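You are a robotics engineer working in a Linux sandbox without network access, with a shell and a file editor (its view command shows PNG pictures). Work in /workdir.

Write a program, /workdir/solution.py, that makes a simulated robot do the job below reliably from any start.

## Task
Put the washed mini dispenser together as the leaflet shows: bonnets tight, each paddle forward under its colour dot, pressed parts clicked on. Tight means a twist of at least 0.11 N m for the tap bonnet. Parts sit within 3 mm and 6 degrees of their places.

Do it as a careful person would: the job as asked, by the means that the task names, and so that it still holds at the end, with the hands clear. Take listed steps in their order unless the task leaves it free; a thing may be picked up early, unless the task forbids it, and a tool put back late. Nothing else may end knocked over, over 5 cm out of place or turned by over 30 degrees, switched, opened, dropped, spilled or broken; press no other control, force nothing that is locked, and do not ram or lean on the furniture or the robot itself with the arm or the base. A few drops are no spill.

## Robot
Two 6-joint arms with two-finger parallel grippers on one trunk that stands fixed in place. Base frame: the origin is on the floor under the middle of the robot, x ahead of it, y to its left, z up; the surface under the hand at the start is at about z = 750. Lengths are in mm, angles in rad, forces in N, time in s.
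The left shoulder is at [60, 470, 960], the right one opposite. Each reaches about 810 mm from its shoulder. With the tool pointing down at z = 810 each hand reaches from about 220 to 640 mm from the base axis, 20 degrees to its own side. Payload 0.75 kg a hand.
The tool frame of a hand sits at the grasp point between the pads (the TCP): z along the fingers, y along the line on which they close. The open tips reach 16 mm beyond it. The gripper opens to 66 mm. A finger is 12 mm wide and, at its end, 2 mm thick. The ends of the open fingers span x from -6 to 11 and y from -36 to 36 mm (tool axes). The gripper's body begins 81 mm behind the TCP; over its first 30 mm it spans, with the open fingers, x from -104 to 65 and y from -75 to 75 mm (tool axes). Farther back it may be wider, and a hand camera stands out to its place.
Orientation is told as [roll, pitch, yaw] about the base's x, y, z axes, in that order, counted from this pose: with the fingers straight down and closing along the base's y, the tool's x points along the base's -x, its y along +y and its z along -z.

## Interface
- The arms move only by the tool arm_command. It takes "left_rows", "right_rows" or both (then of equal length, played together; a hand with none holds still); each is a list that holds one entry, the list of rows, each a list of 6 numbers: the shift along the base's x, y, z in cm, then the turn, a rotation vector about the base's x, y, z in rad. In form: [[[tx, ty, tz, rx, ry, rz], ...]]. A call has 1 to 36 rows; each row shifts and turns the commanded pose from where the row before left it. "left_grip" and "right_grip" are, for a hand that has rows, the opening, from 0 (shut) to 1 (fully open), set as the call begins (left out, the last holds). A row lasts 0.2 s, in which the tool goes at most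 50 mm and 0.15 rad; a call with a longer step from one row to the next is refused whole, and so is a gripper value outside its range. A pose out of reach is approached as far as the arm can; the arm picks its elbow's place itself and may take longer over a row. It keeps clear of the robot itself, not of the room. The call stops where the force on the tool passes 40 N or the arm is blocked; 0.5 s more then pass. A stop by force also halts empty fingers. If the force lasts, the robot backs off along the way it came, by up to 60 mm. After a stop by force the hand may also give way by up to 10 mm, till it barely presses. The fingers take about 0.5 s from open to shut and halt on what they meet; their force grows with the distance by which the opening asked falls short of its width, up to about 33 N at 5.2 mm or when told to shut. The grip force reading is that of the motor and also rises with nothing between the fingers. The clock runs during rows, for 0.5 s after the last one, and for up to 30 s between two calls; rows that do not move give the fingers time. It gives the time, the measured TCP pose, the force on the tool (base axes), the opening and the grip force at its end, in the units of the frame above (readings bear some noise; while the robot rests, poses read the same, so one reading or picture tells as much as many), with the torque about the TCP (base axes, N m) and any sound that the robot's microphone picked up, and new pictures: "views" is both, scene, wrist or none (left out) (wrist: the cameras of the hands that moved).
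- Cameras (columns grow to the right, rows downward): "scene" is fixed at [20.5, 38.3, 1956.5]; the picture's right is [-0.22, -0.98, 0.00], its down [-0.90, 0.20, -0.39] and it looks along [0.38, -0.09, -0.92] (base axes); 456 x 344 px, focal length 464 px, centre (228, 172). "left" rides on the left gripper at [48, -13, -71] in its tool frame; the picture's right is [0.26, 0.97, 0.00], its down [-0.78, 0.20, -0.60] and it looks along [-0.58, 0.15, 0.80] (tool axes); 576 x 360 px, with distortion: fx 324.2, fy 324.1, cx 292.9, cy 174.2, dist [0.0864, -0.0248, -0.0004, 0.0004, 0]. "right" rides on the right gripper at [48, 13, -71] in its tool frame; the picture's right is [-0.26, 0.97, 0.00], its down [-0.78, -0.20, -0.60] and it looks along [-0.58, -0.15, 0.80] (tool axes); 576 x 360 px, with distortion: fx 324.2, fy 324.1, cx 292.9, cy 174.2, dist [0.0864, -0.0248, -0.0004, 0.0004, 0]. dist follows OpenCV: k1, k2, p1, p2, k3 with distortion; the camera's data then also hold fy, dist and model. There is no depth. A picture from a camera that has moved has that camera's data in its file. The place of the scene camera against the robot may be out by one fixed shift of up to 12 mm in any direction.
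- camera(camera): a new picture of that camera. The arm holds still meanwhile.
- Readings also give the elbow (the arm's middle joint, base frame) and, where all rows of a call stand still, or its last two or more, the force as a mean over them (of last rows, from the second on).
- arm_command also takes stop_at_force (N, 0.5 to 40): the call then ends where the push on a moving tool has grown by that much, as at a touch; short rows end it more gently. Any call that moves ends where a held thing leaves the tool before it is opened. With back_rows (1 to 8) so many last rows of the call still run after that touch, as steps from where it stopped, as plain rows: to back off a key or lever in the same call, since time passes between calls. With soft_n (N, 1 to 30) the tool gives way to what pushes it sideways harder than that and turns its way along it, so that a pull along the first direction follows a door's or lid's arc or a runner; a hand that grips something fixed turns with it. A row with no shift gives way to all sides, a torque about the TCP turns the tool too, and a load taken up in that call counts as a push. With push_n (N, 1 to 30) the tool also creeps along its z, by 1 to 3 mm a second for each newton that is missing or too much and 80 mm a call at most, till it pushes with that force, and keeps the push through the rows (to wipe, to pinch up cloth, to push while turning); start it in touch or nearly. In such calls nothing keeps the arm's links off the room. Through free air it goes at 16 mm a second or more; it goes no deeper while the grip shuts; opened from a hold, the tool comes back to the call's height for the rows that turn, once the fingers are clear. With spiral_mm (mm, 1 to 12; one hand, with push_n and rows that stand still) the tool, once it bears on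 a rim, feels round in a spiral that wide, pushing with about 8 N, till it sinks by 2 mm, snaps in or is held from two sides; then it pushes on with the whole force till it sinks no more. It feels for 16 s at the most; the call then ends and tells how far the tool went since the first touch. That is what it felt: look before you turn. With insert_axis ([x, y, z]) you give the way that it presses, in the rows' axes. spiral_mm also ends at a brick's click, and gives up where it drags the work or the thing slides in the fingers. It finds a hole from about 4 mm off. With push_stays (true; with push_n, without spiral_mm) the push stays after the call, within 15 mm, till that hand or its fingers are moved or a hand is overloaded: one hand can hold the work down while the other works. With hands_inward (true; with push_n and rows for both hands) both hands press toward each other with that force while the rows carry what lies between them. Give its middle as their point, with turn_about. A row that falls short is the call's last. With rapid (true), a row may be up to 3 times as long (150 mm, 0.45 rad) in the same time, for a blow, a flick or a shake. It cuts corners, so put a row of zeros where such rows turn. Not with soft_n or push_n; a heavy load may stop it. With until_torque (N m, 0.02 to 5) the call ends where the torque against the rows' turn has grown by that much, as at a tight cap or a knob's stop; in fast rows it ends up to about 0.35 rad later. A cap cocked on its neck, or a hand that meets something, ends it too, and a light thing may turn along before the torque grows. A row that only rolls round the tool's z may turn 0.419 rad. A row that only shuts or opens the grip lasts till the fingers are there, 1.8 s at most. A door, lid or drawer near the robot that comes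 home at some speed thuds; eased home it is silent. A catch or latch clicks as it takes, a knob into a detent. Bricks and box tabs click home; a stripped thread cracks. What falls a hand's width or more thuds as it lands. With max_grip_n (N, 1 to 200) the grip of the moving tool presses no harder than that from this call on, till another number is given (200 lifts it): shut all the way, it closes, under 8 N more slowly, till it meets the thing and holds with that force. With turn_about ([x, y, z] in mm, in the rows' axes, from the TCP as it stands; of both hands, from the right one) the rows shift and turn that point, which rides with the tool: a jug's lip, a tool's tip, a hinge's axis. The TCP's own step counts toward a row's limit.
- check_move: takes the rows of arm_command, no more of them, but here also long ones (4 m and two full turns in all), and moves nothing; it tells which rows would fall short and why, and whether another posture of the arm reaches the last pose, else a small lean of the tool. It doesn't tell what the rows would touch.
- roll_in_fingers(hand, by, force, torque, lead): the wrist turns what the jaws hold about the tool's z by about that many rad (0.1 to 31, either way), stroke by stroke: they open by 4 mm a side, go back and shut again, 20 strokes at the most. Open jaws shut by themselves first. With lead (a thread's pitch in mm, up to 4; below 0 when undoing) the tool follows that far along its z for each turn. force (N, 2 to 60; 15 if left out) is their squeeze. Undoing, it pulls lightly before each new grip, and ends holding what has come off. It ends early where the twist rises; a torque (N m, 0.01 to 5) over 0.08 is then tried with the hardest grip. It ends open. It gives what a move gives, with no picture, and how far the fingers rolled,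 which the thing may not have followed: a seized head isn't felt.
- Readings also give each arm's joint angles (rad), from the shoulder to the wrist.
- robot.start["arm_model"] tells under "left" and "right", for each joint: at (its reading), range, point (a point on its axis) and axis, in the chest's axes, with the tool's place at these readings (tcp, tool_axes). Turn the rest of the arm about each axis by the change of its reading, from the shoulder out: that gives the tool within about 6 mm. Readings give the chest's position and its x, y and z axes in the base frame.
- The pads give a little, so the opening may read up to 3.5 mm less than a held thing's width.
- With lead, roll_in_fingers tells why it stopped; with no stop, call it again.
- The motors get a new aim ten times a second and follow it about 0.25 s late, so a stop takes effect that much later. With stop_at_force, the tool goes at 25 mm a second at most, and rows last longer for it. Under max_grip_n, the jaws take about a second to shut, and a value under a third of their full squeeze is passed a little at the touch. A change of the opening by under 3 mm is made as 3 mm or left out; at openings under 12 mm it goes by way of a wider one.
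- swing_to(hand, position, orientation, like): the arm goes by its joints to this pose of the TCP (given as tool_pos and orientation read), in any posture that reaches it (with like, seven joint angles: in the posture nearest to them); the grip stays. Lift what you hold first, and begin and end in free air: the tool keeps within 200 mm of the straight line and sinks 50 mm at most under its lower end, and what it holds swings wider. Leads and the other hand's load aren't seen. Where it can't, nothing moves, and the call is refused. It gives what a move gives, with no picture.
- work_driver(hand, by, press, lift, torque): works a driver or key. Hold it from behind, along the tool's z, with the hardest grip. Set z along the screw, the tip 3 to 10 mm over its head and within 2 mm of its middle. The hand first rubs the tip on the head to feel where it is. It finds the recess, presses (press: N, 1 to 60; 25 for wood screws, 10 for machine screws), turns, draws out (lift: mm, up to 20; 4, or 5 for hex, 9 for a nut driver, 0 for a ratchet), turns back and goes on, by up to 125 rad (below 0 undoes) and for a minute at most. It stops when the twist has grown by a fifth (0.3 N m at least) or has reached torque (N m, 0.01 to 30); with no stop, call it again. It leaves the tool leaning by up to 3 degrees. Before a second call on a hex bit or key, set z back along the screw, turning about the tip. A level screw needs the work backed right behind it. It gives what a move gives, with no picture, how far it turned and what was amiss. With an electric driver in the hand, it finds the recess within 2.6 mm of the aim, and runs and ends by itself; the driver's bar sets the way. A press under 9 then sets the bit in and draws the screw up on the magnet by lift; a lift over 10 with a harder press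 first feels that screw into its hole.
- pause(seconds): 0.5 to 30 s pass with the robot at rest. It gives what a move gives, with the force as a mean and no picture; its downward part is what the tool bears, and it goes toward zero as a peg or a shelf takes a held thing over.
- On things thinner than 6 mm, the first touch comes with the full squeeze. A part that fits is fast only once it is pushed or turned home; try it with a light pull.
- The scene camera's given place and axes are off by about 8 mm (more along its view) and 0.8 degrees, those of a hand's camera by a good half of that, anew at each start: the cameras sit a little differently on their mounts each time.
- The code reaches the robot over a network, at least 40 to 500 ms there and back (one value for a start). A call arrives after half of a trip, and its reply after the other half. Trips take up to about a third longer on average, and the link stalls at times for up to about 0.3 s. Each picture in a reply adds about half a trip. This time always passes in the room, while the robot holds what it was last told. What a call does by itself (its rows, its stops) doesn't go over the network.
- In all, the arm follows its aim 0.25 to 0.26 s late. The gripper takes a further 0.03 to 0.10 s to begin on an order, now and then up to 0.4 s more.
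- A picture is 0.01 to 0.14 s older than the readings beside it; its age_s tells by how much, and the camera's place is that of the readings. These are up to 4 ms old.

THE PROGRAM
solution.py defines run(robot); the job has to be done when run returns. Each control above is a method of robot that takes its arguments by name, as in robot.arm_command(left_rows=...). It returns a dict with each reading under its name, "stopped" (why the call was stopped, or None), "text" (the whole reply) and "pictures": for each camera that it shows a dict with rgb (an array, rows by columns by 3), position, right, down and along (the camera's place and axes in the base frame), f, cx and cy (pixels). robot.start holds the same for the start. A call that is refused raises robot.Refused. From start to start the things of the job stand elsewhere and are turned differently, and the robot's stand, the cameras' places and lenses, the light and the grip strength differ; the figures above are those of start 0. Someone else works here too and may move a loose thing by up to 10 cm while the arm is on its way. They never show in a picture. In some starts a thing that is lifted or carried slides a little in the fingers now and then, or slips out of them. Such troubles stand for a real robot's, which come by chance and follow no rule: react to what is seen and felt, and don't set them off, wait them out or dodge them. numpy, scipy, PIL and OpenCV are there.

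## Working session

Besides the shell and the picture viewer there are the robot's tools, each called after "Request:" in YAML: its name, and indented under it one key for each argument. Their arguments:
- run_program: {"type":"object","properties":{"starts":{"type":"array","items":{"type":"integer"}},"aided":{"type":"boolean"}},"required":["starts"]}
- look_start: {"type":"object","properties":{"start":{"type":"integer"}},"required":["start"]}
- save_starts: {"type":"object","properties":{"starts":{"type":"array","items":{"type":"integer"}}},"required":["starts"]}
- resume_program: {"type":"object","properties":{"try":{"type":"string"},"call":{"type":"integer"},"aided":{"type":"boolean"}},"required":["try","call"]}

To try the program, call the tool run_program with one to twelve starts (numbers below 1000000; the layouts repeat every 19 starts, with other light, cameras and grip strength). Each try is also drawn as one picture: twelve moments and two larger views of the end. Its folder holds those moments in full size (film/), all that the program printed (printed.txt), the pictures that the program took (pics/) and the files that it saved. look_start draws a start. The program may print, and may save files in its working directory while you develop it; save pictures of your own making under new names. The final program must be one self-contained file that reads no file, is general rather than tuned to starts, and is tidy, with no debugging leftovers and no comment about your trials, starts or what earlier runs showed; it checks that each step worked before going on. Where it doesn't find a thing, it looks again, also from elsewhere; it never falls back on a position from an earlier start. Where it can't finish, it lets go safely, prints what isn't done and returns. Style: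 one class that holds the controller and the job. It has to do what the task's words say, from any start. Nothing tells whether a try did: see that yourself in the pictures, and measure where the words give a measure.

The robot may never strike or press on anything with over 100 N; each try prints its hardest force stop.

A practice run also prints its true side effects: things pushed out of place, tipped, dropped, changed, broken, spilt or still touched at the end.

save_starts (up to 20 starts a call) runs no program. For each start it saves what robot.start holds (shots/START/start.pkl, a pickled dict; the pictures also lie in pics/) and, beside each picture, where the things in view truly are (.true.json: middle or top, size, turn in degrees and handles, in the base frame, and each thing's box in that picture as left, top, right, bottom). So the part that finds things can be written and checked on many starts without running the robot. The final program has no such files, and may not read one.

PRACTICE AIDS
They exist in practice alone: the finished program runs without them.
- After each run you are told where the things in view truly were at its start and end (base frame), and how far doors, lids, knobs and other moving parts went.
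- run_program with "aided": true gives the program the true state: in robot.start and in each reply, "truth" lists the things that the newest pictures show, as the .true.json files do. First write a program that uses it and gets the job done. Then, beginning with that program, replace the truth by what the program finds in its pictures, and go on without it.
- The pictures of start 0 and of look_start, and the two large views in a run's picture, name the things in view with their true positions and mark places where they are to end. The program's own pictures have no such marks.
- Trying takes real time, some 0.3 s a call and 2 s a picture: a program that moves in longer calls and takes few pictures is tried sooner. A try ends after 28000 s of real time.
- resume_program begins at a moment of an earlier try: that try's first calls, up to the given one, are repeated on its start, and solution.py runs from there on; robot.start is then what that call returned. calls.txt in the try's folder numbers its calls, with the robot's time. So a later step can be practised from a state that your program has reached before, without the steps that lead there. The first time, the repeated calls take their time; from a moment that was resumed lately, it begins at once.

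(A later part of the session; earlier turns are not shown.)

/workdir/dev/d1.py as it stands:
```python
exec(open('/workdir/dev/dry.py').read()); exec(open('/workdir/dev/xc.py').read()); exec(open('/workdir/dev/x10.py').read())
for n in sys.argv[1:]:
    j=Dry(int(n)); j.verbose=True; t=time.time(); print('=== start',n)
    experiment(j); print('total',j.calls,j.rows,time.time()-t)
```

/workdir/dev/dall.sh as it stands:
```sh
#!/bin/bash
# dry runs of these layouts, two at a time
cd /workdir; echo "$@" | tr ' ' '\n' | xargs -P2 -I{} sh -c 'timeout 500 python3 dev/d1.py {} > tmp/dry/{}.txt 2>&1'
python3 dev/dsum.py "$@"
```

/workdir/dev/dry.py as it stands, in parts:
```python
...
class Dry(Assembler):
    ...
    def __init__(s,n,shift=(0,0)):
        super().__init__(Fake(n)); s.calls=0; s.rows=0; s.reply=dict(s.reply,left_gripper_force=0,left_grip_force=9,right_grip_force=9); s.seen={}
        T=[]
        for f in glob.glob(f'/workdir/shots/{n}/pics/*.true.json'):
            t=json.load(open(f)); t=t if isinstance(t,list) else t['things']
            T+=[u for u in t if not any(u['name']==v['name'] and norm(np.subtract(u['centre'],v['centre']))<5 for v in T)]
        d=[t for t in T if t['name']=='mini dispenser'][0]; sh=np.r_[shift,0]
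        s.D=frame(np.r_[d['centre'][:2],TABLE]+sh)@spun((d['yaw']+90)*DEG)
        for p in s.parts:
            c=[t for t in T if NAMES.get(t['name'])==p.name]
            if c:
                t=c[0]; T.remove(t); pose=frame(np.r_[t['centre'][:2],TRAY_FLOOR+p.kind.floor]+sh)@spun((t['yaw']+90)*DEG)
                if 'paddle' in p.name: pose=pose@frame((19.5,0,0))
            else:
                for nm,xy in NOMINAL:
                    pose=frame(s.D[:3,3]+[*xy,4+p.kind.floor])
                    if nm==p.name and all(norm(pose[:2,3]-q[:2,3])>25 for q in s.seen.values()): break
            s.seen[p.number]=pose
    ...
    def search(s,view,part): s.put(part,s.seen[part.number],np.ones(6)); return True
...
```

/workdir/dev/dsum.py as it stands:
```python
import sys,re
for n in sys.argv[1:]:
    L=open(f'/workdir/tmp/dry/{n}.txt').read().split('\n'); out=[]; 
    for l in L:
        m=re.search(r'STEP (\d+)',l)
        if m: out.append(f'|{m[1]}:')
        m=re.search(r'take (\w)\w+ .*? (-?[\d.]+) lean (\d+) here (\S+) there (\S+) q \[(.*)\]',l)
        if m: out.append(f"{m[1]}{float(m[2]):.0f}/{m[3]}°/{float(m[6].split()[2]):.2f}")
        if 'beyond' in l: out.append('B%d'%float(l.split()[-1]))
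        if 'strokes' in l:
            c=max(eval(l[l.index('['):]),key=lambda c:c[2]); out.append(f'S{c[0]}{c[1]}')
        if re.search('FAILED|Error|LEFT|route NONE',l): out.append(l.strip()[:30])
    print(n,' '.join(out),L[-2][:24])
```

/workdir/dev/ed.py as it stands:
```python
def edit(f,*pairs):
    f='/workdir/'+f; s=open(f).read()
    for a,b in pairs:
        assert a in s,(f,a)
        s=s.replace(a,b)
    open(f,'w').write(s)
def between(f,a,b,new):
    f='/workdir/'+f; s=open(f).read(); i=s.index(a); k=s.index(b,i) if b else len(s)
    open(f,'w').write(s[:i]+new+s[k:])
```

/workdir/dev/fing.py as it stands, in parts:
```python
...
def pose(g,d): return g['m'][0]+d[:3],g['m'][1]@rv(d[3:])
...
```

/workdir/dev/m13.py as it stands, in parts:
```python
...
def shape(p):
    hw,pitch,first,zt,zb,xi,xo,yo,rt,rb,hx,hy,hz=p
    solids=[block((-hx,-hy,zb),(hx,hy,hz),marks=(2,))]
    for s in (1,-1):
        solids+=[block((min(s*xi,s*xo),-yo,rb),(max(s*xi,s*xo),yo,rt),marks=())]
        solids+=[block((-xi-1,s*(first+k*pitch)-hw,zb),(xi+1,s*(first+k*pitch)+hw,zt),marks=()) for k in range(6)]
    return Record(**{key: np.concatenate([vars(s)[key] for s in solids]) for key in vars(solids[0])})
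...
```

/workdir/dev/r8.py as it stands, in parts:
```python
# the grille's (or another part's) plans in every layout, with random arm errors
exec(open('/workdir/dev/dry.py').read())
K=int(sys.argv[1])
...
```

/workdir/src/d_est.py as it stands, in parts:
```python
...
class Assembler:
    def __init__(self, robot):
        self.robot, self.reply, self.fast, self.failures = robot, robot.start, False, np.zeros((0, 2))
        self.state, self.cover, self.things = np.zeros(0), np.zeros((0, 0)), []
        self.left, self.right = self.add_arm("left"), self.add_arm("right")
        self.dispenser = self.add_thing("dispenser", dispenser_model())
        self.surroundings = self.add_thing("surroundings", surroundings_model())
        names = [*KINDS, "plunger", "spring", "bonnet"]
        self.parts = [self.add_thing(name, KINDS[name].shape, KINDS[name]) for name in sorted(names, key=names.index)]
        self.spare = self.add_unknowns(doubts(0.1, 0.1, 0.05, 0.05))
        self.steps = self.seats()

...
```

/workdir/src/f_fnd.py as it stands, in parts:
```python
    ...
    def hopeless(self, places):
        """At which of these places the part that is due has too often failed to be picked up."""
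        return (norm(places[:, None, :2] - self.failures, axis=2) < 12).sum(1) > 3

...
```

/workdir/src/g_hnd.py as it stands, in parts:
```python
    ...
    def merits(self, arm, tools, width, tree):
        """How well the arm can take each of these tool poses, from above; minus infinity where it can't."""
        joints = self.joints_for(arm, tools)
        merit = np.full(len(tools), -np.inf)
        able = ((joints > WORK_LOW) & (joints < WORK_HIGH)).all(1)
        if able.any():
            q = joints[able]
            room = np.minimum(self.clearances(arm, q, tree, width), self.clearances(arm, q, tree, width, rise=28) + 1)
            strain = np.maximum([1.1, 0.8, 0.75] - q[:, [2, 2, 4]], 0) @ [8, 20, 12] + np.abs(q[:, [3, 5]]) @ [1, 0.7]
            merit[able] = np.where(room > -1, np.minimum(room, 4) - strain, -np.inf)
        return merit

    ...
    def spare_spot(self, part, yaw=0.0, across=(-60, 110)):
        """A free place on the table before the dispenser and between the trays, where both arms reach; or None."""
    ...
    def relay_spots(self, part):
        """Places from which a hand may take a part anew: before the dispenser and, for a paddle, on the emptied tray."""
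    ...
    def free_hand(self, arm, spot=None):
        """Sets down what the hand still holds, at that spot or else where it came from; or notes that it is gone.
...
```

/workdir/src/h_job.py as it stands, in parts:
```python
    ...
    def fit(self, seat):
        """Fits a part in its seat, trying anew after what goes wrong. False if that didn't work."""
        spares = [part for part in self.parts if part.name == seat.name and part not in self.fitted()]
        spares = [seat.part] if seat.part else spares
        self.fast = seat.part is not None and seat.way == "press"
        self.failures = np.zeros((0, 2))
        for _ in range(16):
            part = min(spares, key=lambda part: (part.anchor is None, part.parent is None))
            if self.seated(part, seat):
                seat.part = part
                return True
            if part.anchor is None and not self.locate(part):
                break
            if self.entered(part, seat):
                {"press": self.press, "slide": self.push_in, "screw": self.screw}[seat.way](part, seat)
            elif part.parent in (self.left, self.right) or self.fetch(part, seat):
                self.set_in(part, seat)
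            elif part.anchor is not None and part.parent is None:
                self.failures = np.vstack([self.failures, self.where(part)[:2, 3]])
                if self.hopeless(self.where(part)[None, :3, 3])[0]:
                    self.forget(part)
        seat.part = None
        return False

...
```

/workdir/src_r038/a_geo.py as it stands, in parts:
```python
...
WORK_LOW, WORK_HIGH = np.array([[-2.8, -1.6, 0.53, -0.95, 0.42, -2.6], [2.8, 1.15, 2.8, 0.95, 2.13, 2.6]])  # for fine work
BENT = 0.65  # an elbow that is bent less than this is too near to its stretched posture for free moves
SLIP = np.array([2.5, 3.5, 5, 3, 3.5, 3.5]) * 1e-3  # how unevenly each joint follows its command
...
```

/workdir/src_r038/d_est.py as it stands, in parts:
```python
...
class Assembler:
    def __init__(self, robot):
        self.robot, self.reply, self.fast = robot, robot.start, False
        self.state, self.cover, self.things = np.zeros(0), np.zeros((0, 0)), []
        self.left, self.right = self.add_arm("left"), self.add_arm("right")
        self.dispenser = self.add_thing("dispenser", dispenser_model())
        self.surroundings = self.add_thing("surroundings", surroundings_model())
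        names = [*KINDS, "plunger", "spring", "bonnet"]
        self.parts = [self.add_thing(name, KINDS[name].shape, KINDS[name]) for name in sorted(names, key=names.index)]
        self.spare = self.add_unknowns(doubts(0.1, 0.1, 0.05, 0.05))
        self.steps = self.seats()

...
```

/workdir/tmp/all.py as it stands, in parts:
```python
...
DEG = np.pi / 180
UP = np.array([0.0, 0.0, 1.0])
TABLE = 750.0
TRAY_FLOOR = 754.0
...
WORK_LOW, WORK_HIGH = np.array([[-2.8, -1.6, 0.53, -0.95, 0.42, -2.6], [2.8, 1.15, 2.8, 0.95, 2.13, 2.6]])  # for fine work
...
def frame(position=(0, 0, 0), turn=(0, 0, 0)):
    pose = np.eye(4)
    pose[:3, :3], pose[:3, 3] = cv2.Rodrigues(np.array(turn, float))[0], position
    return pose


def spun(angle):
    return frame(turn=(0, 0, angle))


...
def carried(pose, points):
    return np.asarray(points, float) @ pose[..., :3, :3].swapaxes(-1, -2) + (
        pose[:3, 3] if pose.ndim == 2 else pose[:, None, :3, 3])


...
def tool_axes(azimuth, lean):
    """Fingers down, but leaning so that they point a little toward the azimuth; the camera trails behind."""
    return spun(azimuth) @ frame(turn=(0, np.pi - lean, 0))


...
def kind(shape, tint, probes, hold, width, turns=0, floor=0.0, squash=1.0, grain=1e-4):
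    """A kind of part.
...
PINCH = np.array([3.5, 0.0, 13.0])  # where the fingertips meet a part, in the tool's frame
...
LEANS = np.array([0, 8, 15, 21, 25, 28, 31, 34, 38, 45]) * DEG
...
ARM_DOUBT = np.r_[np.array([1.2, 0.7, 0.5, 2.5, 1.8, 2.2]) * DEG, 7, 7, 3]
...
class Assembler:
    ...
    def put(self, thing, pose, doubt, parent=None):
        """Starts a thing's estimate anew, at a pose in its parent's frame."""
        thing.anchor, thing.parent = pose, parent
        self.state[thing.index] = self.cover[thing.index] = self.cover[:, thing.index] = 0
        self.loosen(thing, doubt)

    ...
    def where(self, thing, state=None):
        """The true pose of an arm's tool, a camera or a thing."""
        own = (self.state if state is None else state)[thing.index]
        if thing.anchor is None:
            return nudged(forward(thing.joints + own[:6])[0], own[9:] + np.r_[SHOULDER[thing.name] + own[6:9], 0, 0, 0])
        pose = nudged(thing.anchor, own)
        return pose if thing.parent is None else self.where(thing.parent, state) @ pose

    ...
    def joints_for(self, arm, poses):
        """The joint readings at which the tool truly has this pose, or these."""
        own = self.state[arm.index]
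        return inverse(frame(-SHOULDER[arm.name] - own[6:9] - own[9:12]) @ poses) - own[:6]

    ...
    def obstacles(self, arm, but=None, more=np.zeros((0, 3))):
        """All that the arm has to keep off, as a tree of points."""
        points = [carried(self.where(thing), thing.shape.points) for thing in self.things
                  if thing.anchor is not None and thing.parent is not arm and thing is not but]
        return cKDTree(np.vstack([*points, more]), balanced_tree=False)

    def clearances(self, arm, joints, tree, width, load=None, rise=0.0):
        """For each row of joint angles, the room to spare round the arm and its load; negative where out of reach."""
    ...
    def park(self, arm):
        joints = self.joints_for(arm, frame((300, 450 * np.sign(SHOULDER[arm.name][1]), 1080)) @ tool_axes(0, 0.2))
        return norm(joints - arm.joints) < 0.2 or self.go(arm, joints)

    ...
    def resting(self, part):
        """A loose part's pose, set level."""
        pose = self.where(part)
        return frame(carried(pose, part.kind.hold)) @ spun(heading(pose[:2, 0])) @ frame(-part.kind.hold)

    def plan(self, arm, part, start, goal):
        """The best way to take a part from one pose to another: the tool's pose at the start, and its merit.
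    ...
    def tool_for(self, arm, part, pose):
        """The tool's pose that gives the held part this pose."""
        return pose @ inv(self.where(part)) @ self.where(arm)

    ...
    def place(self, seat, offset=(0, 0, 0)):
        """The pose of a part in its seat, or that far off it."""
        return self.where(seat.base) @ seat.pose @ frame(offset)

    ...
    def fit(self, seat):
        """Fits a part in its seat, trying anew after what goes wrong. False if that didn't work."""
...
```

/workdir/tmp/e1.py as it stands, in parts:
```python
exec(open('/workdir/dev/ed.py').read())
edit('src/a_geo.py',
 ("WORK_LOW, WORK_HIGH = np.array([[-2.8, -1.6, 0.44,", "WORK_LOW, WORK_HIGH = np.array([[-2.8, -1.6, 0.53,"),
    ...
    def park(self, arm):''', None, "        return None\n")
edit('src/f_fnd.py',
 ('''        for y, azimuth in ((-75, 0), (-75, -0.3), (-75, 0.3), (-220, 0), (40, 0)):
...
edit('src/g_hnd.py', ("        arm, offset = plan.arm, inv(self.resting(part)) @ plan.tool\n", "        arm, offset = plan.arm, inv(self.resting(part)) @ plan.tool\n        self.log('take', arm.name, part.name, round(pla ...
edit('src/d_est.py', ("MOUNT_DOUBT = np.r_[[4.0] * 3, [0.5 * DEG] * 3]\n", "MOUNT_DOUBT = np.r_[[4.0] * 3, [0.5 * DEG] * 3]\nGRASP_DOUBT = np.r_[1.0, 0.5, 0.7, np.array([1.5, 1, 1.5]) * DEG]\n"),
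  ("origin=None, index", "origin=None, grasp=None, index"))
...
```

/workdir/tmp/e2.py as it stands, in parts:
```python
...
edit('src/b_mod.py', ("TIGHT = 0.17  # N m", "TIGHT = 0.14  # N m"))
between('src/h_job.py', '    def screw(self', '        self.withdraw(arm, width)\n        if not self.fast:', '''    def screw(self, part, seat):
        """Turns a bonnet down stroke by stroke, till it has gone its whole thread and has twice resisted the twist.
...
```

```bash
cd /workdir && cat > /tmp/e3.py <<'EOF'
exec(open('/workdir/dev/ed.py').read())
between('src/g_hnd.py','    def relay_spots(self','    def free_hand(self','''    def relay_spots(self, part):
        """Places from which a hand may take a part anew: before the dispenser, or where the tray has been emptied."""
        if not part.kind.turns:
            return [self.spare_spot(part)]
        spots = [self.spare_spot(part, yaw * DEG, (y, y + 40)) for yaw, y in product((-55, -25, -10, 15), (-30, 20, 70))]
        on_tray = self.where(self.surroundings) @ frame((-70, -205, TRAY_FLOOR - TABLE), -40 * DEG * UP)
        emptied = self.parts[4].origin if part.name == "grille" else on_tray if part.kind.turns == 1 else None
        tree = self.obstacles(self.right, but=part)
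        if emptied is not None and tree.query(carried(emptied, part.shape.points))[0].min() > 12:
            spots.append(emptied)
        return spots

''')
EOF
python3 /tmp/e3.py; (python3 dev/r8.py 5 0 1 2 3 4 5 6 7 8 9 > tmp/g1.txt &  python3 dev/r8.py 5 320 10 11 12 13 14 15 16 17 18 > tmp/g2.txt; wait); cat tmp/g1.txt tmp/g2.txt
```

```text
0 D [501. -90.] 0 part yaw 0 r-inf [r2.3/6.5@-195,50,-25 r2.2/6.6@-195,10,-25 r2.1/6.8@-205,10,-55] | r-inf [r2.1/6.6@-195,50,-25 r2.1/6.4@-195,40,-10 r2.0/6.7@-195,10,-25] | r-inf [r2.3/6.7@-195,50,-25 r2.3/6.5@-195,40,-10 r2.3/6.8@-195,10,-25]
1 D [ 564. -151.] 4 part yaw -4 r-inf [r0.3/7.0@-220,70,-10 r0.3/6.6@-195,50,-25 r0.3/6.9@-220,70,-25] | r-inf [r0.1/7.0@-220,70,-10 r0.0/6.6@-195,50,-25 r0.0/6.9@-220,70,-25] | r-inf [r0.0/6.9@-220,70,-10 r0.0/6.5@-195,50,-25 r0.0/6.7@-220,70,-25]
2 D [471.   5.] -2 part yaw -4 r-inf [r2.9/5.3@-175,20,15 r2.8/6.3@-175,20,-10 r2.7/2.4@-175,-20,-10] | r-inf [r3.1/5.7@-175,20,15 r2.8/2.5@-175,-20,-10 r2.3/6.4@-175,20,-10] | r-inf [r2.7/6.0@-175,20,-10 r2.6/4.9@-175,20,15 r2.6/1.7@-175,-20,-10]
3 D [466.  -3.] -4 part yaw 0 r-inf [r2.7/6.7@-170,20,-10 r2.6/-inf@-165,-10,-10 r2.3/6.0@-175,20,15] | r-inf [r2.7/-inf@-165,-10,-10 l1.6/5.8@-175,20,15 l0.9/6.7@-170,20,-10] | r-inf [r2.5/-inf@-165,-10,-10 r-1.1/6.8@-200,20,-55 r-1.7/6.6@-170,20,-10]
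4 D [ 554. -144.] 1 part yaw 2 r-inf [r0.9/7.1@-220,70,-10 r0.9/6.6@-195,50,-25 r0.9/6.9@-220,70,-25] | r-inf [r0.7/6.9@-205,10,-55 r0.7/7.0@-220,70,-10 r0.7/6.8@-220,70,-25] | r-inf [r0.4/7.2@-220,70,-10 r0.4/6.7@-195,50,-25 r0.4/7.0@-220,70,-25]
5 D [ 468. -156.] 6 part yaw 0 r-inf [r-1.1/-inf@-170,60,-10 r-1.6/5.9@-205,0,-55 r-1.9/6.0@-175,10,-10] | r-inf [] | r-inf [r-0.3/-inf@-170,60,-10 r-0.5/6.4@-175,10,-10 r-0.5/7.0@-205,0,-55]
6 D [600. -40.] 0 part yaw 3 r-inf [r3.3/5.0@-210,70,15 r3.0/6.1@-195,20,-10 r3.0/6.5@-195,10,-10] | r-inf [r3.2/5.1@-210,70,15 r3.0/6.1@-195,20,-10 r3.0/6.6@-195,10,-10] | r-inf [r3.2/5.2@-210,70,15 r2.9/6.6@-205,10,-55 r2.9/6.0@-195,20,-10]
7 D [459. -53.] 3 part yaw -3 r-inf [r2.3/6.9@-205,10,-55 r0.0/6.9@-205,40,-55 l-3.1/6.0@-170,10,15] | r-inf [r1.9/6.9@-205,10,-55 r-0.2/7.0@-205,40,-55 l-3.3/6.0@-170,10,15] | r-inf [r2.1/6.3@-170,40,-10 r1.7/6.9@-205,10,-55 r0.3/6.7@-175,10,-10]
8 D [551.  10.] 0 part yaw 0 r-inf [r2.1/5.8@-195,20,15 l1.9/6.1@-195,-20,-10 r1.9/2.2@-210,70,15] | r-inf [r2.2/6.0@-195,20,15 r2.1/2.7@-210,70,15 l2.0/6.1@-195,-20,-10] | r-inf [r2.2/5.9@-195,20,15 r2.1/2.7@-210,70,15 l2.0/6.0@-195,-20,-10]
9 D [464. -97.] -1 part yaw 2 r-inf [r1.6/-0.6@-165,60,-10 r1.5/6.2@-170,10,-10 r0.8/6.8@-205,10,-55] | r-inf [r-0.1/6.3@-205,10,-55 r-0.2/-1.1@-165,60,-10 r-3.0/6.0@-170,60,-25] | r-inf [r1.9/-0.2@-165,60,-10 r1.8/6.4@-170,10,-10 r1.6/7.0@-205,10,-55]
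320 D [450. -40.] 0 part yaw -1 r-inf [r1.5/3.4@-205,10,-55 r1.0/3.4@-205,20,-55 l-2.0/2.0@-210,70,15] | r-inf [r2.5/4.4@-205,10,-55 r1.8/4.4@-205,20,-55 l-1.8/2.9@-210,70,15] | r-inf [r2.3/4.2@-205,10,-55 r1.8/4.2@-205,20,-55 l-1.8/3.1@-210,70,15]
10 D [459.   1.] 4 part yaw 1 r-inf [r2.7/6.8@-205,20,-55 r2.7/5.6@-170,30,-10 r2.6/2.0@-170,-20,-10] | r-inf [r2.9/5.4@-170,30,-10 r2.8/2.1@-170,-20,-10 r2.8/6.8@-205,20,-55] | r-inf [r2.8/6.9@-205,20,-55 r2.8/5.9@-170,30,-10 r2.7/2.2@-170,-20,-10]
11 D [451. -90.] 0 part yaw -2 r-inf [r1.4/4.8@-205,10,-55 r-2.5/3.2@-210,70,15] | r-inf [r0.7/4.5@-205,10,-55 r-2.6/2.9@-210,70,15] | r-inf [r2.3/-1.1@-165,60,-10 r1.8/4.8@-205,10,-55 r-2.3/3.4@-210,70,15]
12 D [557.  -5.] 3 part yaw 0 r-inf [r3.3/3.8@-210,70,15 r3.0/6.4@-195,20,15 r3.0/5.3@-195,20,-10] | r-inf [r3.1/3.0@-210,70,15 r3.1/6.2@-195,20,15 r2.8/6.3@-195,-10,-10] | r-inf [r3.2/4.1@-210,70,15 r3.0/6.0@-205,20,-55 r3.0/5.4@-195,20,-10]
13 D [ 510. -156.] -3 part yaw 0 r-inf [r0.9/6.9@-195,70,-55 r0.9/6.9@-200,60,-55 r0.9/6.7@-195,50,-25] | r-inf [r1.1/7.0@-195,70,-55 r1.1/6.9@-195,50,-25 r1.1/7.0@-200,60,-55] | r-inf [r0.7/7.0@-195,70,-55 r0.7/7.0@-200,60,-55 r0.7/6.7@-195,50,-25]
14 D [550. -90.] 0 part yaw -3 r-inf [r2.8/7.0@-220,70,-10 r2.8/6.4@-195,40,-10 r2.7/6.6@-195,50,-25] | r-inf [r2.8/6.9@-220,70,-10 r2.7/6.3@-195,40,-10 r2.7/6.5@-195,50,-25] | r-inf [r2.5/7.0@-220,70,-10 r2.5/6.3@-195,40,-10 r2.5/6.5@-195,50,-25]
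15 D [ 463. -161.] 5 part yaw -3 r-inf [r-1.2/-inf@-170,60,-10 r-2.3/5.4@-205,10,-55 r-6.0/5.5@-175,10,-10] | r-inf [r-1.5/6.2@-205,10,-55] | r-inf [r-1.4/-inf@-170,60,-10 r-2.5/5.3@-205,10,-55 r-2.7/5.3@-175,10,-10]
16 D [451. -40.] 0 part yaw -1 r-inf [r1.9/4.8@-205,10,-55 r1.4/4.8@-205,20,-55 l-1.8/2.9@-210,70,15] | r-inf [r1.9/4.7@-205,10,-55 r1.4/4.8@-205,20,-55 l-2.2/2.6@-210,70,15] | r-inf [r2.5/4.8@-205,10,-55 r1.9/4.8@-205,20,-55 l-2.1/2.5@-210,70,15]
17 D [466.   1.] 1 part yaw -2 r-inf [r2.3/6.8@-205,20,-55 l-0.8/4.2@-210,70,15] | r-inf [r2.3/6.8@-205,20,-55 l-0.7/5.9@-170,-20,15 l-0.8/2.2@-210,70,15] | r-inf [r2.7/5.6@-170,20,-10 r2.6/1.6@-170,-20,-10 r2.5/2.6@-175,20,15]
18 D [500. -40.] 0 part yaw 5 r-inf [r2.7/7.0@-195,20,-10 r2.7/7.0@-205,10,-55 r2.7/7.0@-195,10,-10] | r-inf [r2.7/7.0@-195,20,-10 r2.7/7.0@-195,10,-10 r2.7/7.0@-205,10,-55] | r-inf [r2.6/7.0@-205,10,-55 r2.6/6.9@-195,20,-10 r2.6/6.9@-195,10,-10]
```

```bash
cd /workdir && cat > dev/r9.py <<'EOF'
exec(open('/workdir/dev/dry.py').read())
def setup(n,seed,K=5):
    j=Dry(n); rnd=np.random.default_rng(seed+n*10)
    for arm in (j.left,j.right): j.state[arm.index[:9]]+=rnd.normal(size=9)*ARM_DOUBT*[1,1,1,1,1,1,.5,.5,.5]
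    j.put(j.dispenser,j.D,np.ones(6)); j.put(j.surroundings,frame(j.D[:3,3]),np.ones(6))
    for p in j.parts: j.put(p,j.seen[p.number],np.ones(6))
    for seat in j.steps[:K]:
        p=[p for p in j.parts if p.name==seat.name and p.parent is None][0]; p.origin=j.where(p); j.put(p,seat.pose.copy(),np.ones(6),seat.base); seat.part=p
    seat=j.steps[K]; part=[p for p in j.parts if p.name==seat.name and p.parent is None][0]
    return j,seat,part,j.place(seat,seat.stop)
if sys.argv[0].endswith('r9.py'):
  for n in map(int,sys.argv[1:]):
    j,seat,part,goal=setup(n,1); arm=j.right; tree=j.obstacles(arm,but=part); o=j.parts[4].origin
    print(n,'room',tree.query(carried(o,part.shape.points))[0].min(),o[:3,3])
    for name,T,w in (('goal',goal,14.4),('pan',o,24),('own',j.resting(part),24)):
      for lean in LEANS:
        for sp in (0,np.pi):
            tool=T@spun(sp)@frame(part.kind.hold)@tool_axes(0,lean)@frame(-PINCH); q=j.joints_for(arm,tool)
            if tool[0,2]<-.01 or (lean==0 and tool[0,0]>0): continue
            print(name,round(lean/DEG),q,'ok' if ((q>WORK_LOW)&(q<WORK_HIGH)).all() else 'LIM',j.clearances(arm,q[None],tree,w),j.clearances(arm,q[None],tree,w,rise=28))
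EOF
python3 dev/r9.py 5 16
```

```text
5 room 46.42789580206744 [ 513. -435.  754.]
goal 0 [ 0.78  0.52  1.73 -0.01  0.83  0.66] ok [-3.35] [-3.48]
goal 8 [ 0.83  0.47  1.84 -0.15  0.68  0.8 ] ok [-3.22] [-3.63]
goal 15 [ 0.87  0.43  1.93 -0.32  0.55  0.99] ok [-2.46] [-2.89]
goal 21 [ 0.91  0.41  2.   -0.53  0.47  1.21] ok [-2.63] [-2.33]
goal 25 [ 0.94  0.4   2.04 -0.71  0.43  1.4 ] ok [-1.71] [-1.29]
goal 28 [ 0.96  0.4   2.07 -0.86  0.42  1.56] LIM [5.41] [3.61]
goal 31 [ 0.98  0.4   2.09 -1.02  0.42  1.73] LIM [6.06] [7.32]
goal 34 [ 1.    0.4   2.12 -1.17  0.42  1.9 ] LIM [5.66] [10.64]
goal 38 [ 1.02  0.41  2.15 -1.37  0.46  2.1 ] LIM [5.13] [15.06]
goal 45 [ 1.07  0.44  2.2  -1.63  0.55  2.4 ] LIM [4.07] [20.]
pan 0 [ 0.09  0.6   1.67 -0.01  0.81  0.07] ok [9.8] [20.]
pan 8 [ 0.1   0.54  1.81 -0.03  0.6   0.09] ok [9.09] [20.]
pan 15 [ 0.1   0.49  1.92 -0.06  0.41  0.12] LIM [8.52] [20.]
pan 21 [ 0.1   0.46  2.01 -0.11  0.25  0.17] LIM [-99.] [-99.]
pan 25 [ 0.11  0.45  2.07 -0.19  0.14  0.26] LIM [-99.] [-99.]
pan 28 [ 0.11  0.44  2.11 -0.38  0.05  0.45] LIM [-99.] [-99.]
pan 31 [ 0.11  0.44  2.15 -1.24 -0.01  1.31] LIM [-99.] [-99.]
pan 34 [ 0.12  0.44  2.19 -2.55  0.03  2.62] LIM [-99.] [-99.]
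pan 38 [ 0.12  0.45  2.23 -2.86  0.14  2.94] LIM [-99.] [-99.]
pan 45 [ 0.12  0.47  2.3  -2.98  0.36  3.06] LIM [-99.] [-99.]
own 0 [ 0.11  0.39  2.05 -0.01  0.65  0.09] ok [17.8] [20.]
own 8 [ 0.11  0.33  2.17 -0.04  0.45  0.12] ok [17.09] [20.]
own 15 [ 0.12  0.29  2.27 -0.09  0.27  0.17] LIM [-99.] [-99.]
own 21 [ 0.13  0.26  2.35 -0.23  0.11  0.32] LIM [-99.] [-99.]
own 25 [ 0.13  0.26  2.4  -0.74  0.01  0.84] LIM [-99.] [-99.]
own 28 [ 0.14  0.26  2.44 -2.19  0.01  2.29] LIM [-99.] [-99.]
own 31 [ 0.14  0.26  2.47 -2.71  0.08  2.81] LIM [-99.] [-99.]
own 34 [ 0.15  0.27  2.51 -2.85  0.17  2.96] LIM [-99.] [-99.]
own 38 [ 0.15  0.29  2.55 -2.93  0.3   3.04] LIM [-99.] [-99.]
own 45 [ 0.17  0.34  2.61 -2.98  0.54  3.1 ] LIM [-99.] [-99.]
16 room 25.626504336739593 [ 518. -329.  754.]
goal 0 [ 0.95  0.74  1.28 -0.01  1.08  0.89] ok [-3.35] [-3.48]
goal 8 [ 1.    0.69  1.38 -0.15  0.96  1.02] ok [-3.22] [-3.63]
goal 15 [ 1.05  0.66  1.45 -0.3   0.88  1.16] ok [-2.46] [-2.89]
goal 21 [ 1.09  0.65  1.51 -0.45  0.82  1.3 ] ok [-2.63] [-2.33]
goal 25 [ 1.11  0.64  1.55 -0.56  0.8   1.41] ok [-1.71] [-1.29]
goal 28 [ 1.13  0.64  1.57 -0.64  0.79  1.49] ok [5.41] [3.61]
goal 31 [ 1.15  0.64  1.59 -0.73  0.78  1.58] ok [6.06] [7.32]
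goal 34 [ 1.17  0.64  1.61 -0.81  0.78  1.66] ok [5.66] [10.64]
goal 38 [ 1.2   0.65  1.63 -0.92  0.79  1.78] ok [5.13] [15.06]
goal 45 [ 1.24  0.67  1.67 -1.1   0.83  1.96] LIM [4.07] [20.]
pan 0 [ 0.28  0.64  1.56 -0.01  0.9   0.24] ok [9.8] [20.]
pan 8 [ 0.3   0.57  1.7  -0.08  0.7   0.31] ok [9.09] [20.]
pan 15 [ 0.32  0.53  1.81 -0.18  0.53  0.42] ok [8.52] [20.]
pan 21 [ 0.34  0.5   1.9  -0.35  0.38  0.59] LIM [8.08] [20.]
pan 25 [ 0.36  0.48  1.96 -0.54  0.3   0.79] LIM [-99.] [-99.]
pan 28 [ 0.37  0.48  2.   -0.77  0.24  1.02] LIM [-99.] [-99.]
pan 31 [ 0.38  0.47  2.03 -1.08  0.21  1.34] LIM [-99.] [-99.]
pan 34 [ 0.39  0.47  2.07 -1.45  0.21  1.71] LIM [-99.] [-99.]
pan 38 [ 0.4   0.48  2.11 -1.88  0.25  2.15] LIM [-99.] [-99.]
pan 45 [ 0.43  0.5   2.18 -2.29  0.4   2.58] LIM [6.84] [20.]
own 0 [ 0.35  0.43  1.93 -0.01  0.74  0.31] ok [17.8] [20.]
own 8 [ 0.38  0.37  2.05 -0.11  0.56  0.42] ok [17.09] [20.]
own 15 [ 0.41  0.33  2.14 -0.28  0.4   0.6 ] LIM [16.52] [20.]
own 21 [ 0.44  0.31  2.22 -0.57  0.29  0.91] LIM [-99.] [-99.]
own 25 [ 0.46  0.31  2.27 -0.9   0.24  1.26] LIM [-99.] [-99.]
own 28 [ 0.48  0.3   2.3  -1.23  0.22  1.59] LIM [-99.] [-99.]
own 31 [ 0.49  0.31  2.33 -1.55  0.24  1.93] LIM [-99.] [-99.]
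own 34 [ 0.51  0.31  2.36 -1.82  0.28  2.21] LIM [-99.] [-99.]
own 38 [ 0.53  0.33  2.4  -2.07  0.36  2.48] LIM [15.11] [20.]
own 45 [ 0.57  0.37  2.46 -2.29  0.54  2.74] LIM [9.89] [20.]
```

```bash
cd /workdir && cat > /tmp/e4.py <<'EOF'
exec(open('/workdir/dev/ed.py').read())
between('src/g_hnd.py','    def relay_spots(self','    def free_hand(self','''    def relay_spots(self, part):
        """Places from which a hand may take a part anew: before the dispenser and, for a paddle, on the emptied tray."""
        if not part.kind.turns:
            return [self.spare_spot(part)]
        spots = [self.spare_spot(part, yaw * DEG, (y, y + 40)) for yaw, y in product((-55, -25, -10, 15), (-30, 20, 70))]
        on_tray = self.where(self.surroundings) @ frame((-70, -205, TRAY_FLOOR - TABLE), -40 * DEG * UP)
        room = self.obstacles(self.right, but=part).query(carried(on_tray, part.shape.points))[0].min()
        return spots + [on_tray] * bool(part.kind.turns == 1 and room > 15)

''')
edit('src/g_hnd.py',
('''        """How well the arm can take each of these tool poses, from above; minus infinity where it can't."""
        joints = self.joints_for(arm, tools)
        merit = np.full(len(tools), -np.inf)
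        able = ((joints > WORK_LOW) & (joints < WORK_HIGH)).all(1)
''','''        """How well the arm can take each of these tool poses, from above; minus infinity where it can't.

        After setbacks, the wrist may go farther.
        """
        joints, more = self.joints_for(arm, tools), WORK_MORE * (len(self.setbacks) > 1)
        merit = np.full(len(tools), -np.inf)
        able = ((joints > WORK_LOW - more) & (joints < WORK_HIGH + more)).all(1)
'''))
edit('src/a_geo.py',('BENT = 0.65','WORK_MORE = np.array([0, 0, 0, 0.2, 0.09, 0.2])\nBENT = 0.65'))
edit('src/h_job.py',
('''            elif part.anchor is not None and part.parent is None:
                self.failures = np.vstack([self.failures, self.where(part)[:2, 3]])
''','''            if part.anchor is not None and part.parent is None:
                self.failures = np.vstack([self.failures, self.where(part)[:2, 3]])
'''),('self.failures','self.setbacks'))
edit('src/f_fnd.py',('self.failures','self.setbacks'),('.sum(1) > 3','.sum(1) > 5'),
('"""At which of these places the part that is due has too often failed to be picked up."""','"""Which of these places the part that is due has been left at too often; what shows there is likely no such part."""'))
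edit('src/d_est.py',('''self.fast, self.failures = robot, robot.start, False, np.zeros((0, 2))
''','''self.fast = robot, robot.start, False
        self.setbacks = np.zeros((0, 2))  # where the part that is due still lay after each try to fit it
'''))
EOF
python3 /tmp/e4.py; sed -i 's/    seat=j.steps\[K\]; part=/    j.setbacks=np.zeros((int(os.environ.get("SB",0)),2)); seat=j.steps[K]; part=/' dev/r8.py; (SB=2 python3 dev/r8.py 5 5 7 9 3 > tmp/g1.txt &  SB=2 python3 dev/r8.py 5 15 320 11 17 > tmp/g2.txt; wait); cat tmp/g1.txt tmp/g2.txt
```

```text
5 D [ 468. -156.] 6 part yaw 0 r-inf [r-1.1/-inf@-170,60,-10 r-1.6/5.9@-205,0,-55 r-1.9/6.0@-175,10,-10] | r-inf [r-3.2/4.4@-205,0,-55 r-4.3/-inf@-170,60,-10 r-6.1/6.1@-210,70,15] | r-inf [r-0.3/-inf@-170,60,-10 r-0.5/6.4@-175,10,-10 r-0.5/7.0@-205,0,-55]
7 D [459. -53.] 3 part yaw -3 r-inf [r2.3/6.9@-205,10,-55 r0.0/6.9@-205,40,-55 l-3.1/6.0@-170,10,15] | r-inf [r1.9/6.9@-205,10,-55 r-0.2/7.0@-205,40,-55 l-3.3/6.0@-170,10,15] | r-inf [r2.1/6.3@-170,40,-10 r1.7/6.9@-205,10,-55 r0.3/6.7@-175,10,-10]
9 D [464. -97.] -1 part yaw 2 r-inf [r1.6/-0.6@-165,60,-10 r1.5/6.2@-170,10,-10 r0.8/6.8@-205,10,-55] | r-inf [r-0.1/6.3@-205,10,-55 r-0.2/-1.1@-165,60,-10 r-3.0/6.0@-170,60,-25] | r-inf [r1.9/-0.2@-165,60,-10 r1.8/6.4@-170,10,-10 r1.6/7.0@-205,10,-55]
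3 D [466.  -3.] -4 part yaw 0 r-inf [r2.7/6.7@-170,20,-10 r2.6/-0.9@-165,-10,-10 r2.3/6.0@-175,20,15] | r-inf [r2.7/-0.7@-165,-10,-10 l1.6/5.8@-175,20,15 l0.9/6.7@-170,20,-10] | r-inf [r2.5/3.2@-165,-10,-10 r-1.1/6.8@-200,20,-55 r-1.7/6.6@-170,20,-10]
15 D [ 463. -161.] 5 part yaw -3 r-inf [r-1.2/-inf@-170,60,-10 r-2.3/5.4@-205,10,-55 r-6.0/5.5@-175,10,-10] | r-inf [r-1.5/6.2@-205,10,-55] | r-inf [r-1.4/-inf@-170,60,-10 r-2.5/5.3@-205,10,-55 r-2.7/5.3@-175,10,-10]
320 D [450. -40.] 0 part yaw -1 r-inf [r1.5/3.4@-205,10,-55 r1.0/3.4@-205,20,-55 l-2.0/2.0@-210,70,15] | r-inf [r2.5/4.4@-205,10,-55 r1.8/4.4@-205,20,-55 l-1.8/2.9@-210,70,15] | r-inf [r2.3/4.2@-205,10,-55 r1.8/4.2@-205,20,-55 l-1.8/3.1@-210,70,15]
11 D [451. -90.] 0 part yaw -2 r-inf [r1.4/4.8@-205,10,-55 r-2.5/3.2@-210,70,15] | r-inf [r0.7/4.5@-205,10,-55 r-2.6/2.9@-210,70,15] | r-inf [r2.3/-1.1@-165,60,-10 r1.8/4.8@-205,10,-55 r-2.3/3.4@-210,70,15]
17 D [466.   1.] 1 part yaw -2 r2.8 | r2.8 | r2.8
```

```bash
cd /workdir && python3 - <<'EOF'
exec(open('/workdir/dev/ed.py').read())
edit('dev/dry.py',("""        T=[]
        for f in glob""","""        T=[]
        if os.environ.get('SEED'):
            rnd=np.random.default_rng(int(os.environ['SEED'])*1000+n)
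            for arm in (s.left,s.right): s.state[arm.index[:9]]+=rnd.normal(size=9)*ARM_DOUBT*[1,1,1,1,1,1,.5,.5,.5]
        for f in glob"""))
edit('dev/dsum.py',("""        m=re.search(r'take (\\w)\\w+ .*? (-?[\\d.]+) lean (\\d+) here (\\S+) there (\\S+) q \\[(.*)\\]',l)
        if m: out.append(f"{m[1]}{float(m[2]):.0f}/{m[3]}°/{float(m[6].split()[2]):.2f}")""","""        m=re.search(r'take (\\w)\\w+ .*? (-?[\\d.]+) lean (\\d+)',l)
        if m: out.append(f"{m[1]}{float(m[2]):.0f}/{m[3]}°")"""))
EOF
time SEED=1 dev/dall.sh 5 15 11 16 1 6 7 3
```

```text
5 B-97 |0: l6/15° r7/8° |1: r6/25° |2: l4/15° r6/15° |3: l5/8° r5/21° |4: r6/0° |5: r7/0° r-1/28° |6: r7/0° |7: r8/0° |8: r6/0° |9: r7/0° |10: r5/0° Sr11 |11: r7/0° Sr11 |12: r6/0° |13: r6/0° total 507 4610 64.009507
15 B-98 |0: l6/15° r7/8° |1: r6/25° |2: l5/8° r6/15° |3: l5/8° r5/21° |4: r6/0° |5: r6/0° r-1/28° |6: r7/0° |7: r8/0° |8: r5/0° |9: r8/0° |10: r5/0° Sr11 |11: r6/0° Sr11 |12: r6/0° |13: r6/0° total 508 4660 64.620115
11 B-60 |0: l7/0° r5/21° |1: l7/0° r5/21° |2: l4/0° r4/31° |3: l6/0° r4/31° |4: r6/0° |5: r4/0° r1/28° |6: r6/8° |7: r8/0° |8: r6/8° |9: r5/15° |10: r5/15° Sr11 |11: r6/0° Sr11 |12: r3/0° |13: r5/0° total 528 5062 77.455228
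16 B-33 |0: l6/0° r5/25° |1: l6/0° r4/21° |2: l3/0° r4/31° |3: l4/0° r4/31° |4: r6/0° |5: r5/0° r2/28° |6: r5/15° |7: r8/0° |8: r5/15° |9: r7/0° |10: r5/15° Sr11 |11: r6/0° Sr11 |12: r-1/0° r-1/0° r2/8° r3/15° |13: r5/0° total 573 5318 106.87406
1 B-14 |0: l4/28° r3/25° |1: l5/21° r3/25° |2: l4/15° r4/34° |3: l6/15° r2/38° |4: r6/0° |5: r7/0° r0/28° |6: r6/8° |7: r8/0° |8: r6/8° |9: r8/0° |10: r6/8° Sr11 |11: r8/0° Sr11 |12: r4/0° |13: r8/0° total 523 4839 66.680090
6 B81 |0: l3/25° r2/25° |1: l6/0° r2/28° |2: l6/0° r4/38° |3: l5/8° r3/38° |4: r-2/15° r2/0° |5: r5/8° r3/28° |6: r4/34° |7: r6/15° |8: r4/34° |9: r6/15° |10: r4/34° Sr8 |11: r6/15° Sr12 |12: r1/8° r-4/31° |13: r2/8° total 592 5753 84.150403
7 B-38 |0: l6/0° r5/25° |1: l6/0° r4/25° |2: l5/0° r4/31° |3: l6/0° r4/31° |4: r6/0° |5: r7/0° r2/28° |6: r5/15° |7: r8/0° |8: r5/15° |9: r6/0° |10: r5/15° Sr11 |11: r6/0° Sr11 |12: r5/0° r3/8° |13: r5/0° total 544 5138 91.034413
3 B9 |0: l-2/25° |1: l-1/28° |2: l2/38° |3: l6/0° r3/38° |4: r6/0° |5: r7/0° r3/28° |6: r4/28° |7: r6/8° |8: r4/28° |9: r6/8° |10: r4/28° Sl11 |11: r6/8° Sr11 |12: r2/0° l4/0° |13: r3/0° total 497 4878 65.119631
real	5m25.042s
user	9m54.599s
sys	0m2.398s
```

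```bash
cd /workdir && sed -n '/STEP 12/,/STEP 13/p' tmp/dry/16.txt | grep -v "route\|spot " | cut -c1-150 | head -120
```

```text
    STEP 12 red paddle
    plan right red paddle -inf
    plan left red paddle -inf
    plan right red paddle 0.2
    plan left red paddle -3.2
    plan right red paddle 1.4
    plan left red paddle -1.3
    plan right red paddle -4.3
    plan left red paddle 3.2
    plan right red paddle 0.6
    plan left red paddle -0.8
    plan right red paddle 0.2
    plan left red paddle 0.0
    plan right red paddle -2.7
    plan left red paddle -5.9
    plan right red paddle -0.6
    plan left red paddle -0.8
    plan right red paddle -1.3
    plan left red paddle 1.0
    plan right red paddle -2.9
    plan left red paddle -4.5
    plan right red paddle -3.8
    plan left red paddle -3.0
    plan right red paddle -4.5
    plan left red paddle -3.7
    plan right red paddle 3.1
    plan left red paddle -0.6
    plan right red paddle 1.2
    plan left red paddle -inf
    plan right red paddle -1.3
    plan left red paddle -inf
    plan right red paddle -inf
    plan left red paddle -inf
    relay right -inf 2.707593610245165 [-155.   70.    0.] -55.0
    take right red paddle -1.3 lean 0
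    at grasp [-0. -0.  0. -0.  0.  0.]
    width 16.8 9
    spin merit -inf
    spin merit 1.348174672041325
    plan right red paddle -inf
    plan left red paddle -inf
    plan right red paddle 0.2
    plan left red paddle -3.2
    plan right red paddle 1.4
    plan left red paddle -1.3
    plan right red paddle -4.3
    plan left red paddle 3.2
    plan right red paddle 0.6
    plan left red paddle -0.8
    plan right red paddle 0.2
    plan left red paddle 0.0
    plan right red paddle -2.7
    plan left red paddle -5.9
    plan right red paddle -0.6
    plan left red paddle -0.8
    plan right red paddle -1.3
    plan left red paddle 1.0
    plan right red paddle -2.9
    plan left red paddle -4.5
    plan right red paddle -3.8
    plan left red paddle -3.0
    plan right red paddle -4.5
    plan left red paddle -3.7
    plan right red paddle 3.1
    plan left red paddle -0.6
    plan right red paddle 1.2
    plan left red paddle -inf
    plan right red paddle -1.3
    plan left red paddle -inf
    plan right red paddle -inf
    plan left red paddle -inf
    relay right -inf 2.7078478357425895 [-155.   70.    0.] -55.0
    take right red paddle -1.3 lean 0
    at grasp [-0. -0. -0. -0.  0.  0.]
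    width 16.8 9
    spin merit -inf
    spin merit 1.3484288975387435
    plan right red paddle -1.0
    plan left red paddle -inf
    plan right red paddle 0.2
    plan left red paddle -3.2
    plan right red paddle 1.4
    plan left red paddle -1.3
    plan right red paddle -4.3
    plan left red paddle 3.2
    plan right red paddle 0.6
    plan left red paddle -0.8
    plan right red paddle 0.2
    plan left red paddle 0.0
    plan right red paddle -2.7
    plan left red paddle -5.9
    plan right red paddle -0.6
    plan left red paddle -0.8
    plan right red paddle -1.3
    plan left red paddle 1.0
    plan right red paddle -2.9
    plan left red paddle -4.5
    plan right red paddle -3.8
    plan left red paddle -3.0
    plan right red paddle -4.5
    plan left red paddle -3.7
    plan right red paddle 3.1
    plan left red paddle -0.6
    plan right red paddle 1.2
    plan left red paddle -inf
    plan right red paddle -1.1
    plan left red paddle -inf
    plan right red paddle 1.9
    plan left red paddle -inf
    relay right -1.0374310234004684 3.1418958862411097 [-155.   70.    0.] 14.999999999999998
    take right red paddle 1.9 lean 8
    at grasp [-0. -0. -0. -0.  0.  0.]
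    width 16.8 9
    spin merit 3.3847291674710274
    plan right red paddle 3.1
    plan left red paddle -0.6
    take right red paddle 3.1 lean 15
    at grasp [ 0. -0.  0.  0. -0. -0.]
    width 16.8 9
    spin merit 2.113320443344298
```

```bash
cd /workdir && cat > /tmp/e5.py <<'EOF'
exec(open('/workdir/dev/ed.py').read())
edit('src/g_hnd.py',
('''        After setbacks, the wrist may go farther.
        """
        joints, more = self.joints_for(arm, tools), WORK_MORE * (len(self.setbacks) > 1)
''','''        The wrist may go a little farther once it holds a part, and after setbacks.
        """
        joints = self.joints_for(arm, tools)
        more = WORK_MORE * (any(part.parent is arm for part in self.parts) + 2 * (len(self.setbacks) > 1))
'''))
edit('src/a_geo.py',('WORK_MORE = np.array([0, 0, 0, 0.2, 0.09, 0.2])','WORK_MORE = np.array([0, 0.005, 0.01, 0.08, 0.035, 0.1])'))
EOF
python3 /tmp/e5.py; time SEED=1 dev/dall.sh 16 0 2 4 8 9 10 12
```

```text
16 B-33 |0: l6/0° r5/25° |1: l6/0° r4/21° |2: l3/0° r4/31° |3: l4/0° r4/31° |4: r6/0° |5: r5/0° r2/28° |6: r5/15° |7: r8/0° |8: r5/15° |9: r7/0° |10: r5/15° Sr11 |11: r6/0° Sr11 |12: r-1/0° r-1/0° r2/8° r3/15° |13: r5/0° total 573 5318 97.527529
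0 B-23 |0: l6/8° r4/25° |1: l6/0° r4/25° |2: l6/0° r4/31° |3: l6/8° r4/34° |4: r6/0° |5: r7/0° r2/28° |6: r6/15° |7: r8/0° |8: r5/15° |9: r8/0° |10: r5/15° Sr12 |11: r8/0° Sr11 |12: r2/8° |13: r7/0° total 520 4955 64.068583
2 B14 |0: l0/25° |1: l0/28° |2: l2/38° |3: l6/0° r3/38° |4: r6/0° |5: r7/0° l2/28° |6: r4/31° |7: r6/8° |8: r4/31° |9: r6/8° |10: r4/28° Sl11 |11: r6/8° Sr11 |12: r5/0° l6/8° |13: r4/0° total 498 4973 53.982290
4 B-12 |0: l4/25° r3/25° |1: l4/15° r3/25° |2: l5/15° r4/34° |3: l5/15° r3/38° |4: r6/0° |5: r7/0° r1/28° |6: r6/8° |7: r8/0° |8: r5/15° |9: r8/0° |10: r5/15° Sr11 |11: r8/0° Sr11 |12: r3/8° |13: r7/0° total 523 4847 49.328004
8 B74 |0: l6/8° r2/25° |1: l6/0° r2/28° |2: l2/45° |3: l4/8° r4/38° |4: r3/0° |5: r5/15° r3/28° |6: r4/38° |7: r6/15° |8: r4/34° |9: r6/15° |10: r4/34° Sl11 |11: r6/15° Sr10 |12: r6/0° l3/15° |13: r1/8° total 559 5372 58.758403
9 B-61 |0: l7/0° r5/21° |1: l7/0° r5/21° |2: l5/0° r5/25° |3: l6/0° r5/28° |4: r6/0° |5: r-0/8° r2/28° |6: r6/0° |7: r8/0° |8: r5/8° |9: r7/0° |10: r5/15° Sr11 |11: r7/0° Sr11 |12: r4/0° |13: r6/0° total 524 4928 59.912337
10 B0 |0: l-0/25° |1: l-0/28° |2: l2/38° |3: l6/0° r3/38° |4: r6/0° |5: r7/0° r3/28° |6: r5/21° |7: r7/8° |8: r5/21° |9: r8/0° |10: r5/21° Sl11 |11: r7/0° Sr11 |12: r2/8° l3/8° |13: r5/0° total 497 4847 58.402323
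12 B71 |0: l4/25° r3/25° |1: l6/0° r2/28° |2: l1/45° |3: l6/0° r3/38° |4: r4/0° |5: r4/8° r3/28° |6: r4/31° |7: r6/15° |8: r4/31° |9: r6/15° |10: r4/31° Sl10 |11: r6/15° Sr13 |12: r0/15° l0/21° |13: r3/8° total 559 5486 57.437887
real	4m27.862s
user	8m18.603s
sys	0m2.367s
```

```bash
cd /workdir && cat > dev/r10.py <<'EOF'
os_=__import__('os'); os_.environ['SEED']='1'
exec(open('/workdir/dev/dry.py').read())
class D(Dry):
    def best_spin(s,arm,part,pose):
        t=s.tool_for(arm,part,pose); q=s.joints_for(arm,t); tree=s.obstacles(arm)
        print('SPIN',q,s.clearances(arm,q[None],tree,part.kind.width+4),s.clearances(arm,q[None],tree,part.kind.width+4,rise=28),s.clearances(arm,q[None],tree,part.kind.width+7),t[:3,3],np.arccos(-t[2,2])/DEG, t[:3,0])
        return super().best_spin(arm,part,pose)
    def take(s,part,plan):
        print('TAKE',plan.tool[:3,3],plan.tool[:3,:3].T.ravel(),s.joints_for(plan.arm,plan.tool)); r=super().take(part,plan); print(inv(s.where(plan.arm))@s.where(part)); return r
j=D(16); j.verbose=False
j.put(j.dispenser,j.D,np.ones(6)); j.put(j.surroundings,frame(j.D[:3,3]),np.ones(6))
for p in j.parts: j.put(p,j.seen[p.number],np.ones(6))
for seat in j.steps[:12]:
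    p=[p for p in j.parts if p.name==seat.name and p.parent is None][0]; p.origin=j.where(p); j.put(p,seat.pose.copy(),np.ones(6),seat.base); seat.part=p
j.park(j.left); j.park(j.right); j.fit(j.steps[12])
EOF
python3 dev/r10.py
```

```text
TAKE [ 351.86 -377.31  780.5 ] [-0.96  0.28 -0.    0.28  0.96  0.    0.   -0.   -1.  ] [ 0.32  0.29  2.28 -0.04  0.57  0.58]
[[-0.97  0.26 -0.    3.5 ]
 [ 0.26  0.97  0.    0.  ]
 [ 0.    0.   -1.   26.5 ]
 [ 0.    0.    0.    1.  ]]
SPIN [ 1.14  0.92  1.08 -0.04  1.14  2.34] [3.93] [-2.58] [3.93] [297.2   26.71 776.5 ] 8.537736462515939e-07 [-0.34  0.94 -0.  ]
SPIN [ 0.32  0.29  2.28 -0.04  0.57  0.58] [13.3] [20.] [13.3] [ 351.86 -377.31  780.5 ] 8.537736462515939e-07 [-0.96  0.28 -0.  ]
TAKE [ 351.87 -377.3   780.5 ] [-0.96  0.28 -0.    0.28  0.96  0.    0.   -0.   -1.  ] [ 0.32  0.29  2.28 -0.04  0.57  0.58]
[[-0.97  0.26 -0.    3.5 ]
 [ 0.26  0.97  0.    0.  ]
 [ 0.    0.   -1.   26.5 ]
 [ 0.    0.    0.    1.  ]]
SPIN [ 1.14  0.92  1.08 -0.04  1.14  2.34] [3.93] [-2.58] [3.93] [297.2   26.71 776.5 ] 0.0 [-0.34  0.94 -0.  ]
SPIN [ 0.32  0.29  2.28 -0.04  0.57  0.58] [13.3] [20.] [13.3] [ 351.87 -377.3   780.5 ] 0.0 [-0.96  0.28 -0.  ]
TAKE [ 350.13 -375.93  780.86] [-0.96 -0.24 -0.14 -0.24  0.97  0.    0.14  0.03 -0.99] [ 0.33  0.24  2.39 -0.06  0.37  0.09]
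[[-0.96 -0.26 -0.14  5.38]
 [-0.26  0.97  0.    0.  ]
 [ 0.13  0.04 -0.99 26.37]
 [ 0.    0.    0.    1.  ]]
SPIN [ 1.17  0.86  1.21 -0.14  0.96  0.68] [5.58] [5.65] [5.58] [297.43  30.83 776.86] 8.0000000000003 [-0.86 -0.5  -0.14]
TAKE [296.02  30.01 776.96] [-0.84 -0.48 -0.26 -0.5   0.87  0.    0.22  0.13 -0.97] [ 1.2   0.8   1.34 -0.26  0.8   0.79]
[[-0.93 -0.25 -0.26  6.99]
 [-0.26  0.97 -0.   -0.  ]
 [ 0.25  0.07 -0.97 26.04]
 [ 0.    0.    0.    1.  ]]
SPIN [ 1.09  0.65  0.97 -0.23  1.35  0.83] [6.53] [20.] [8.01] [360.22   8.15 963.16] 15.00000000000007 [-0.93 -0.25 -0.26]
```

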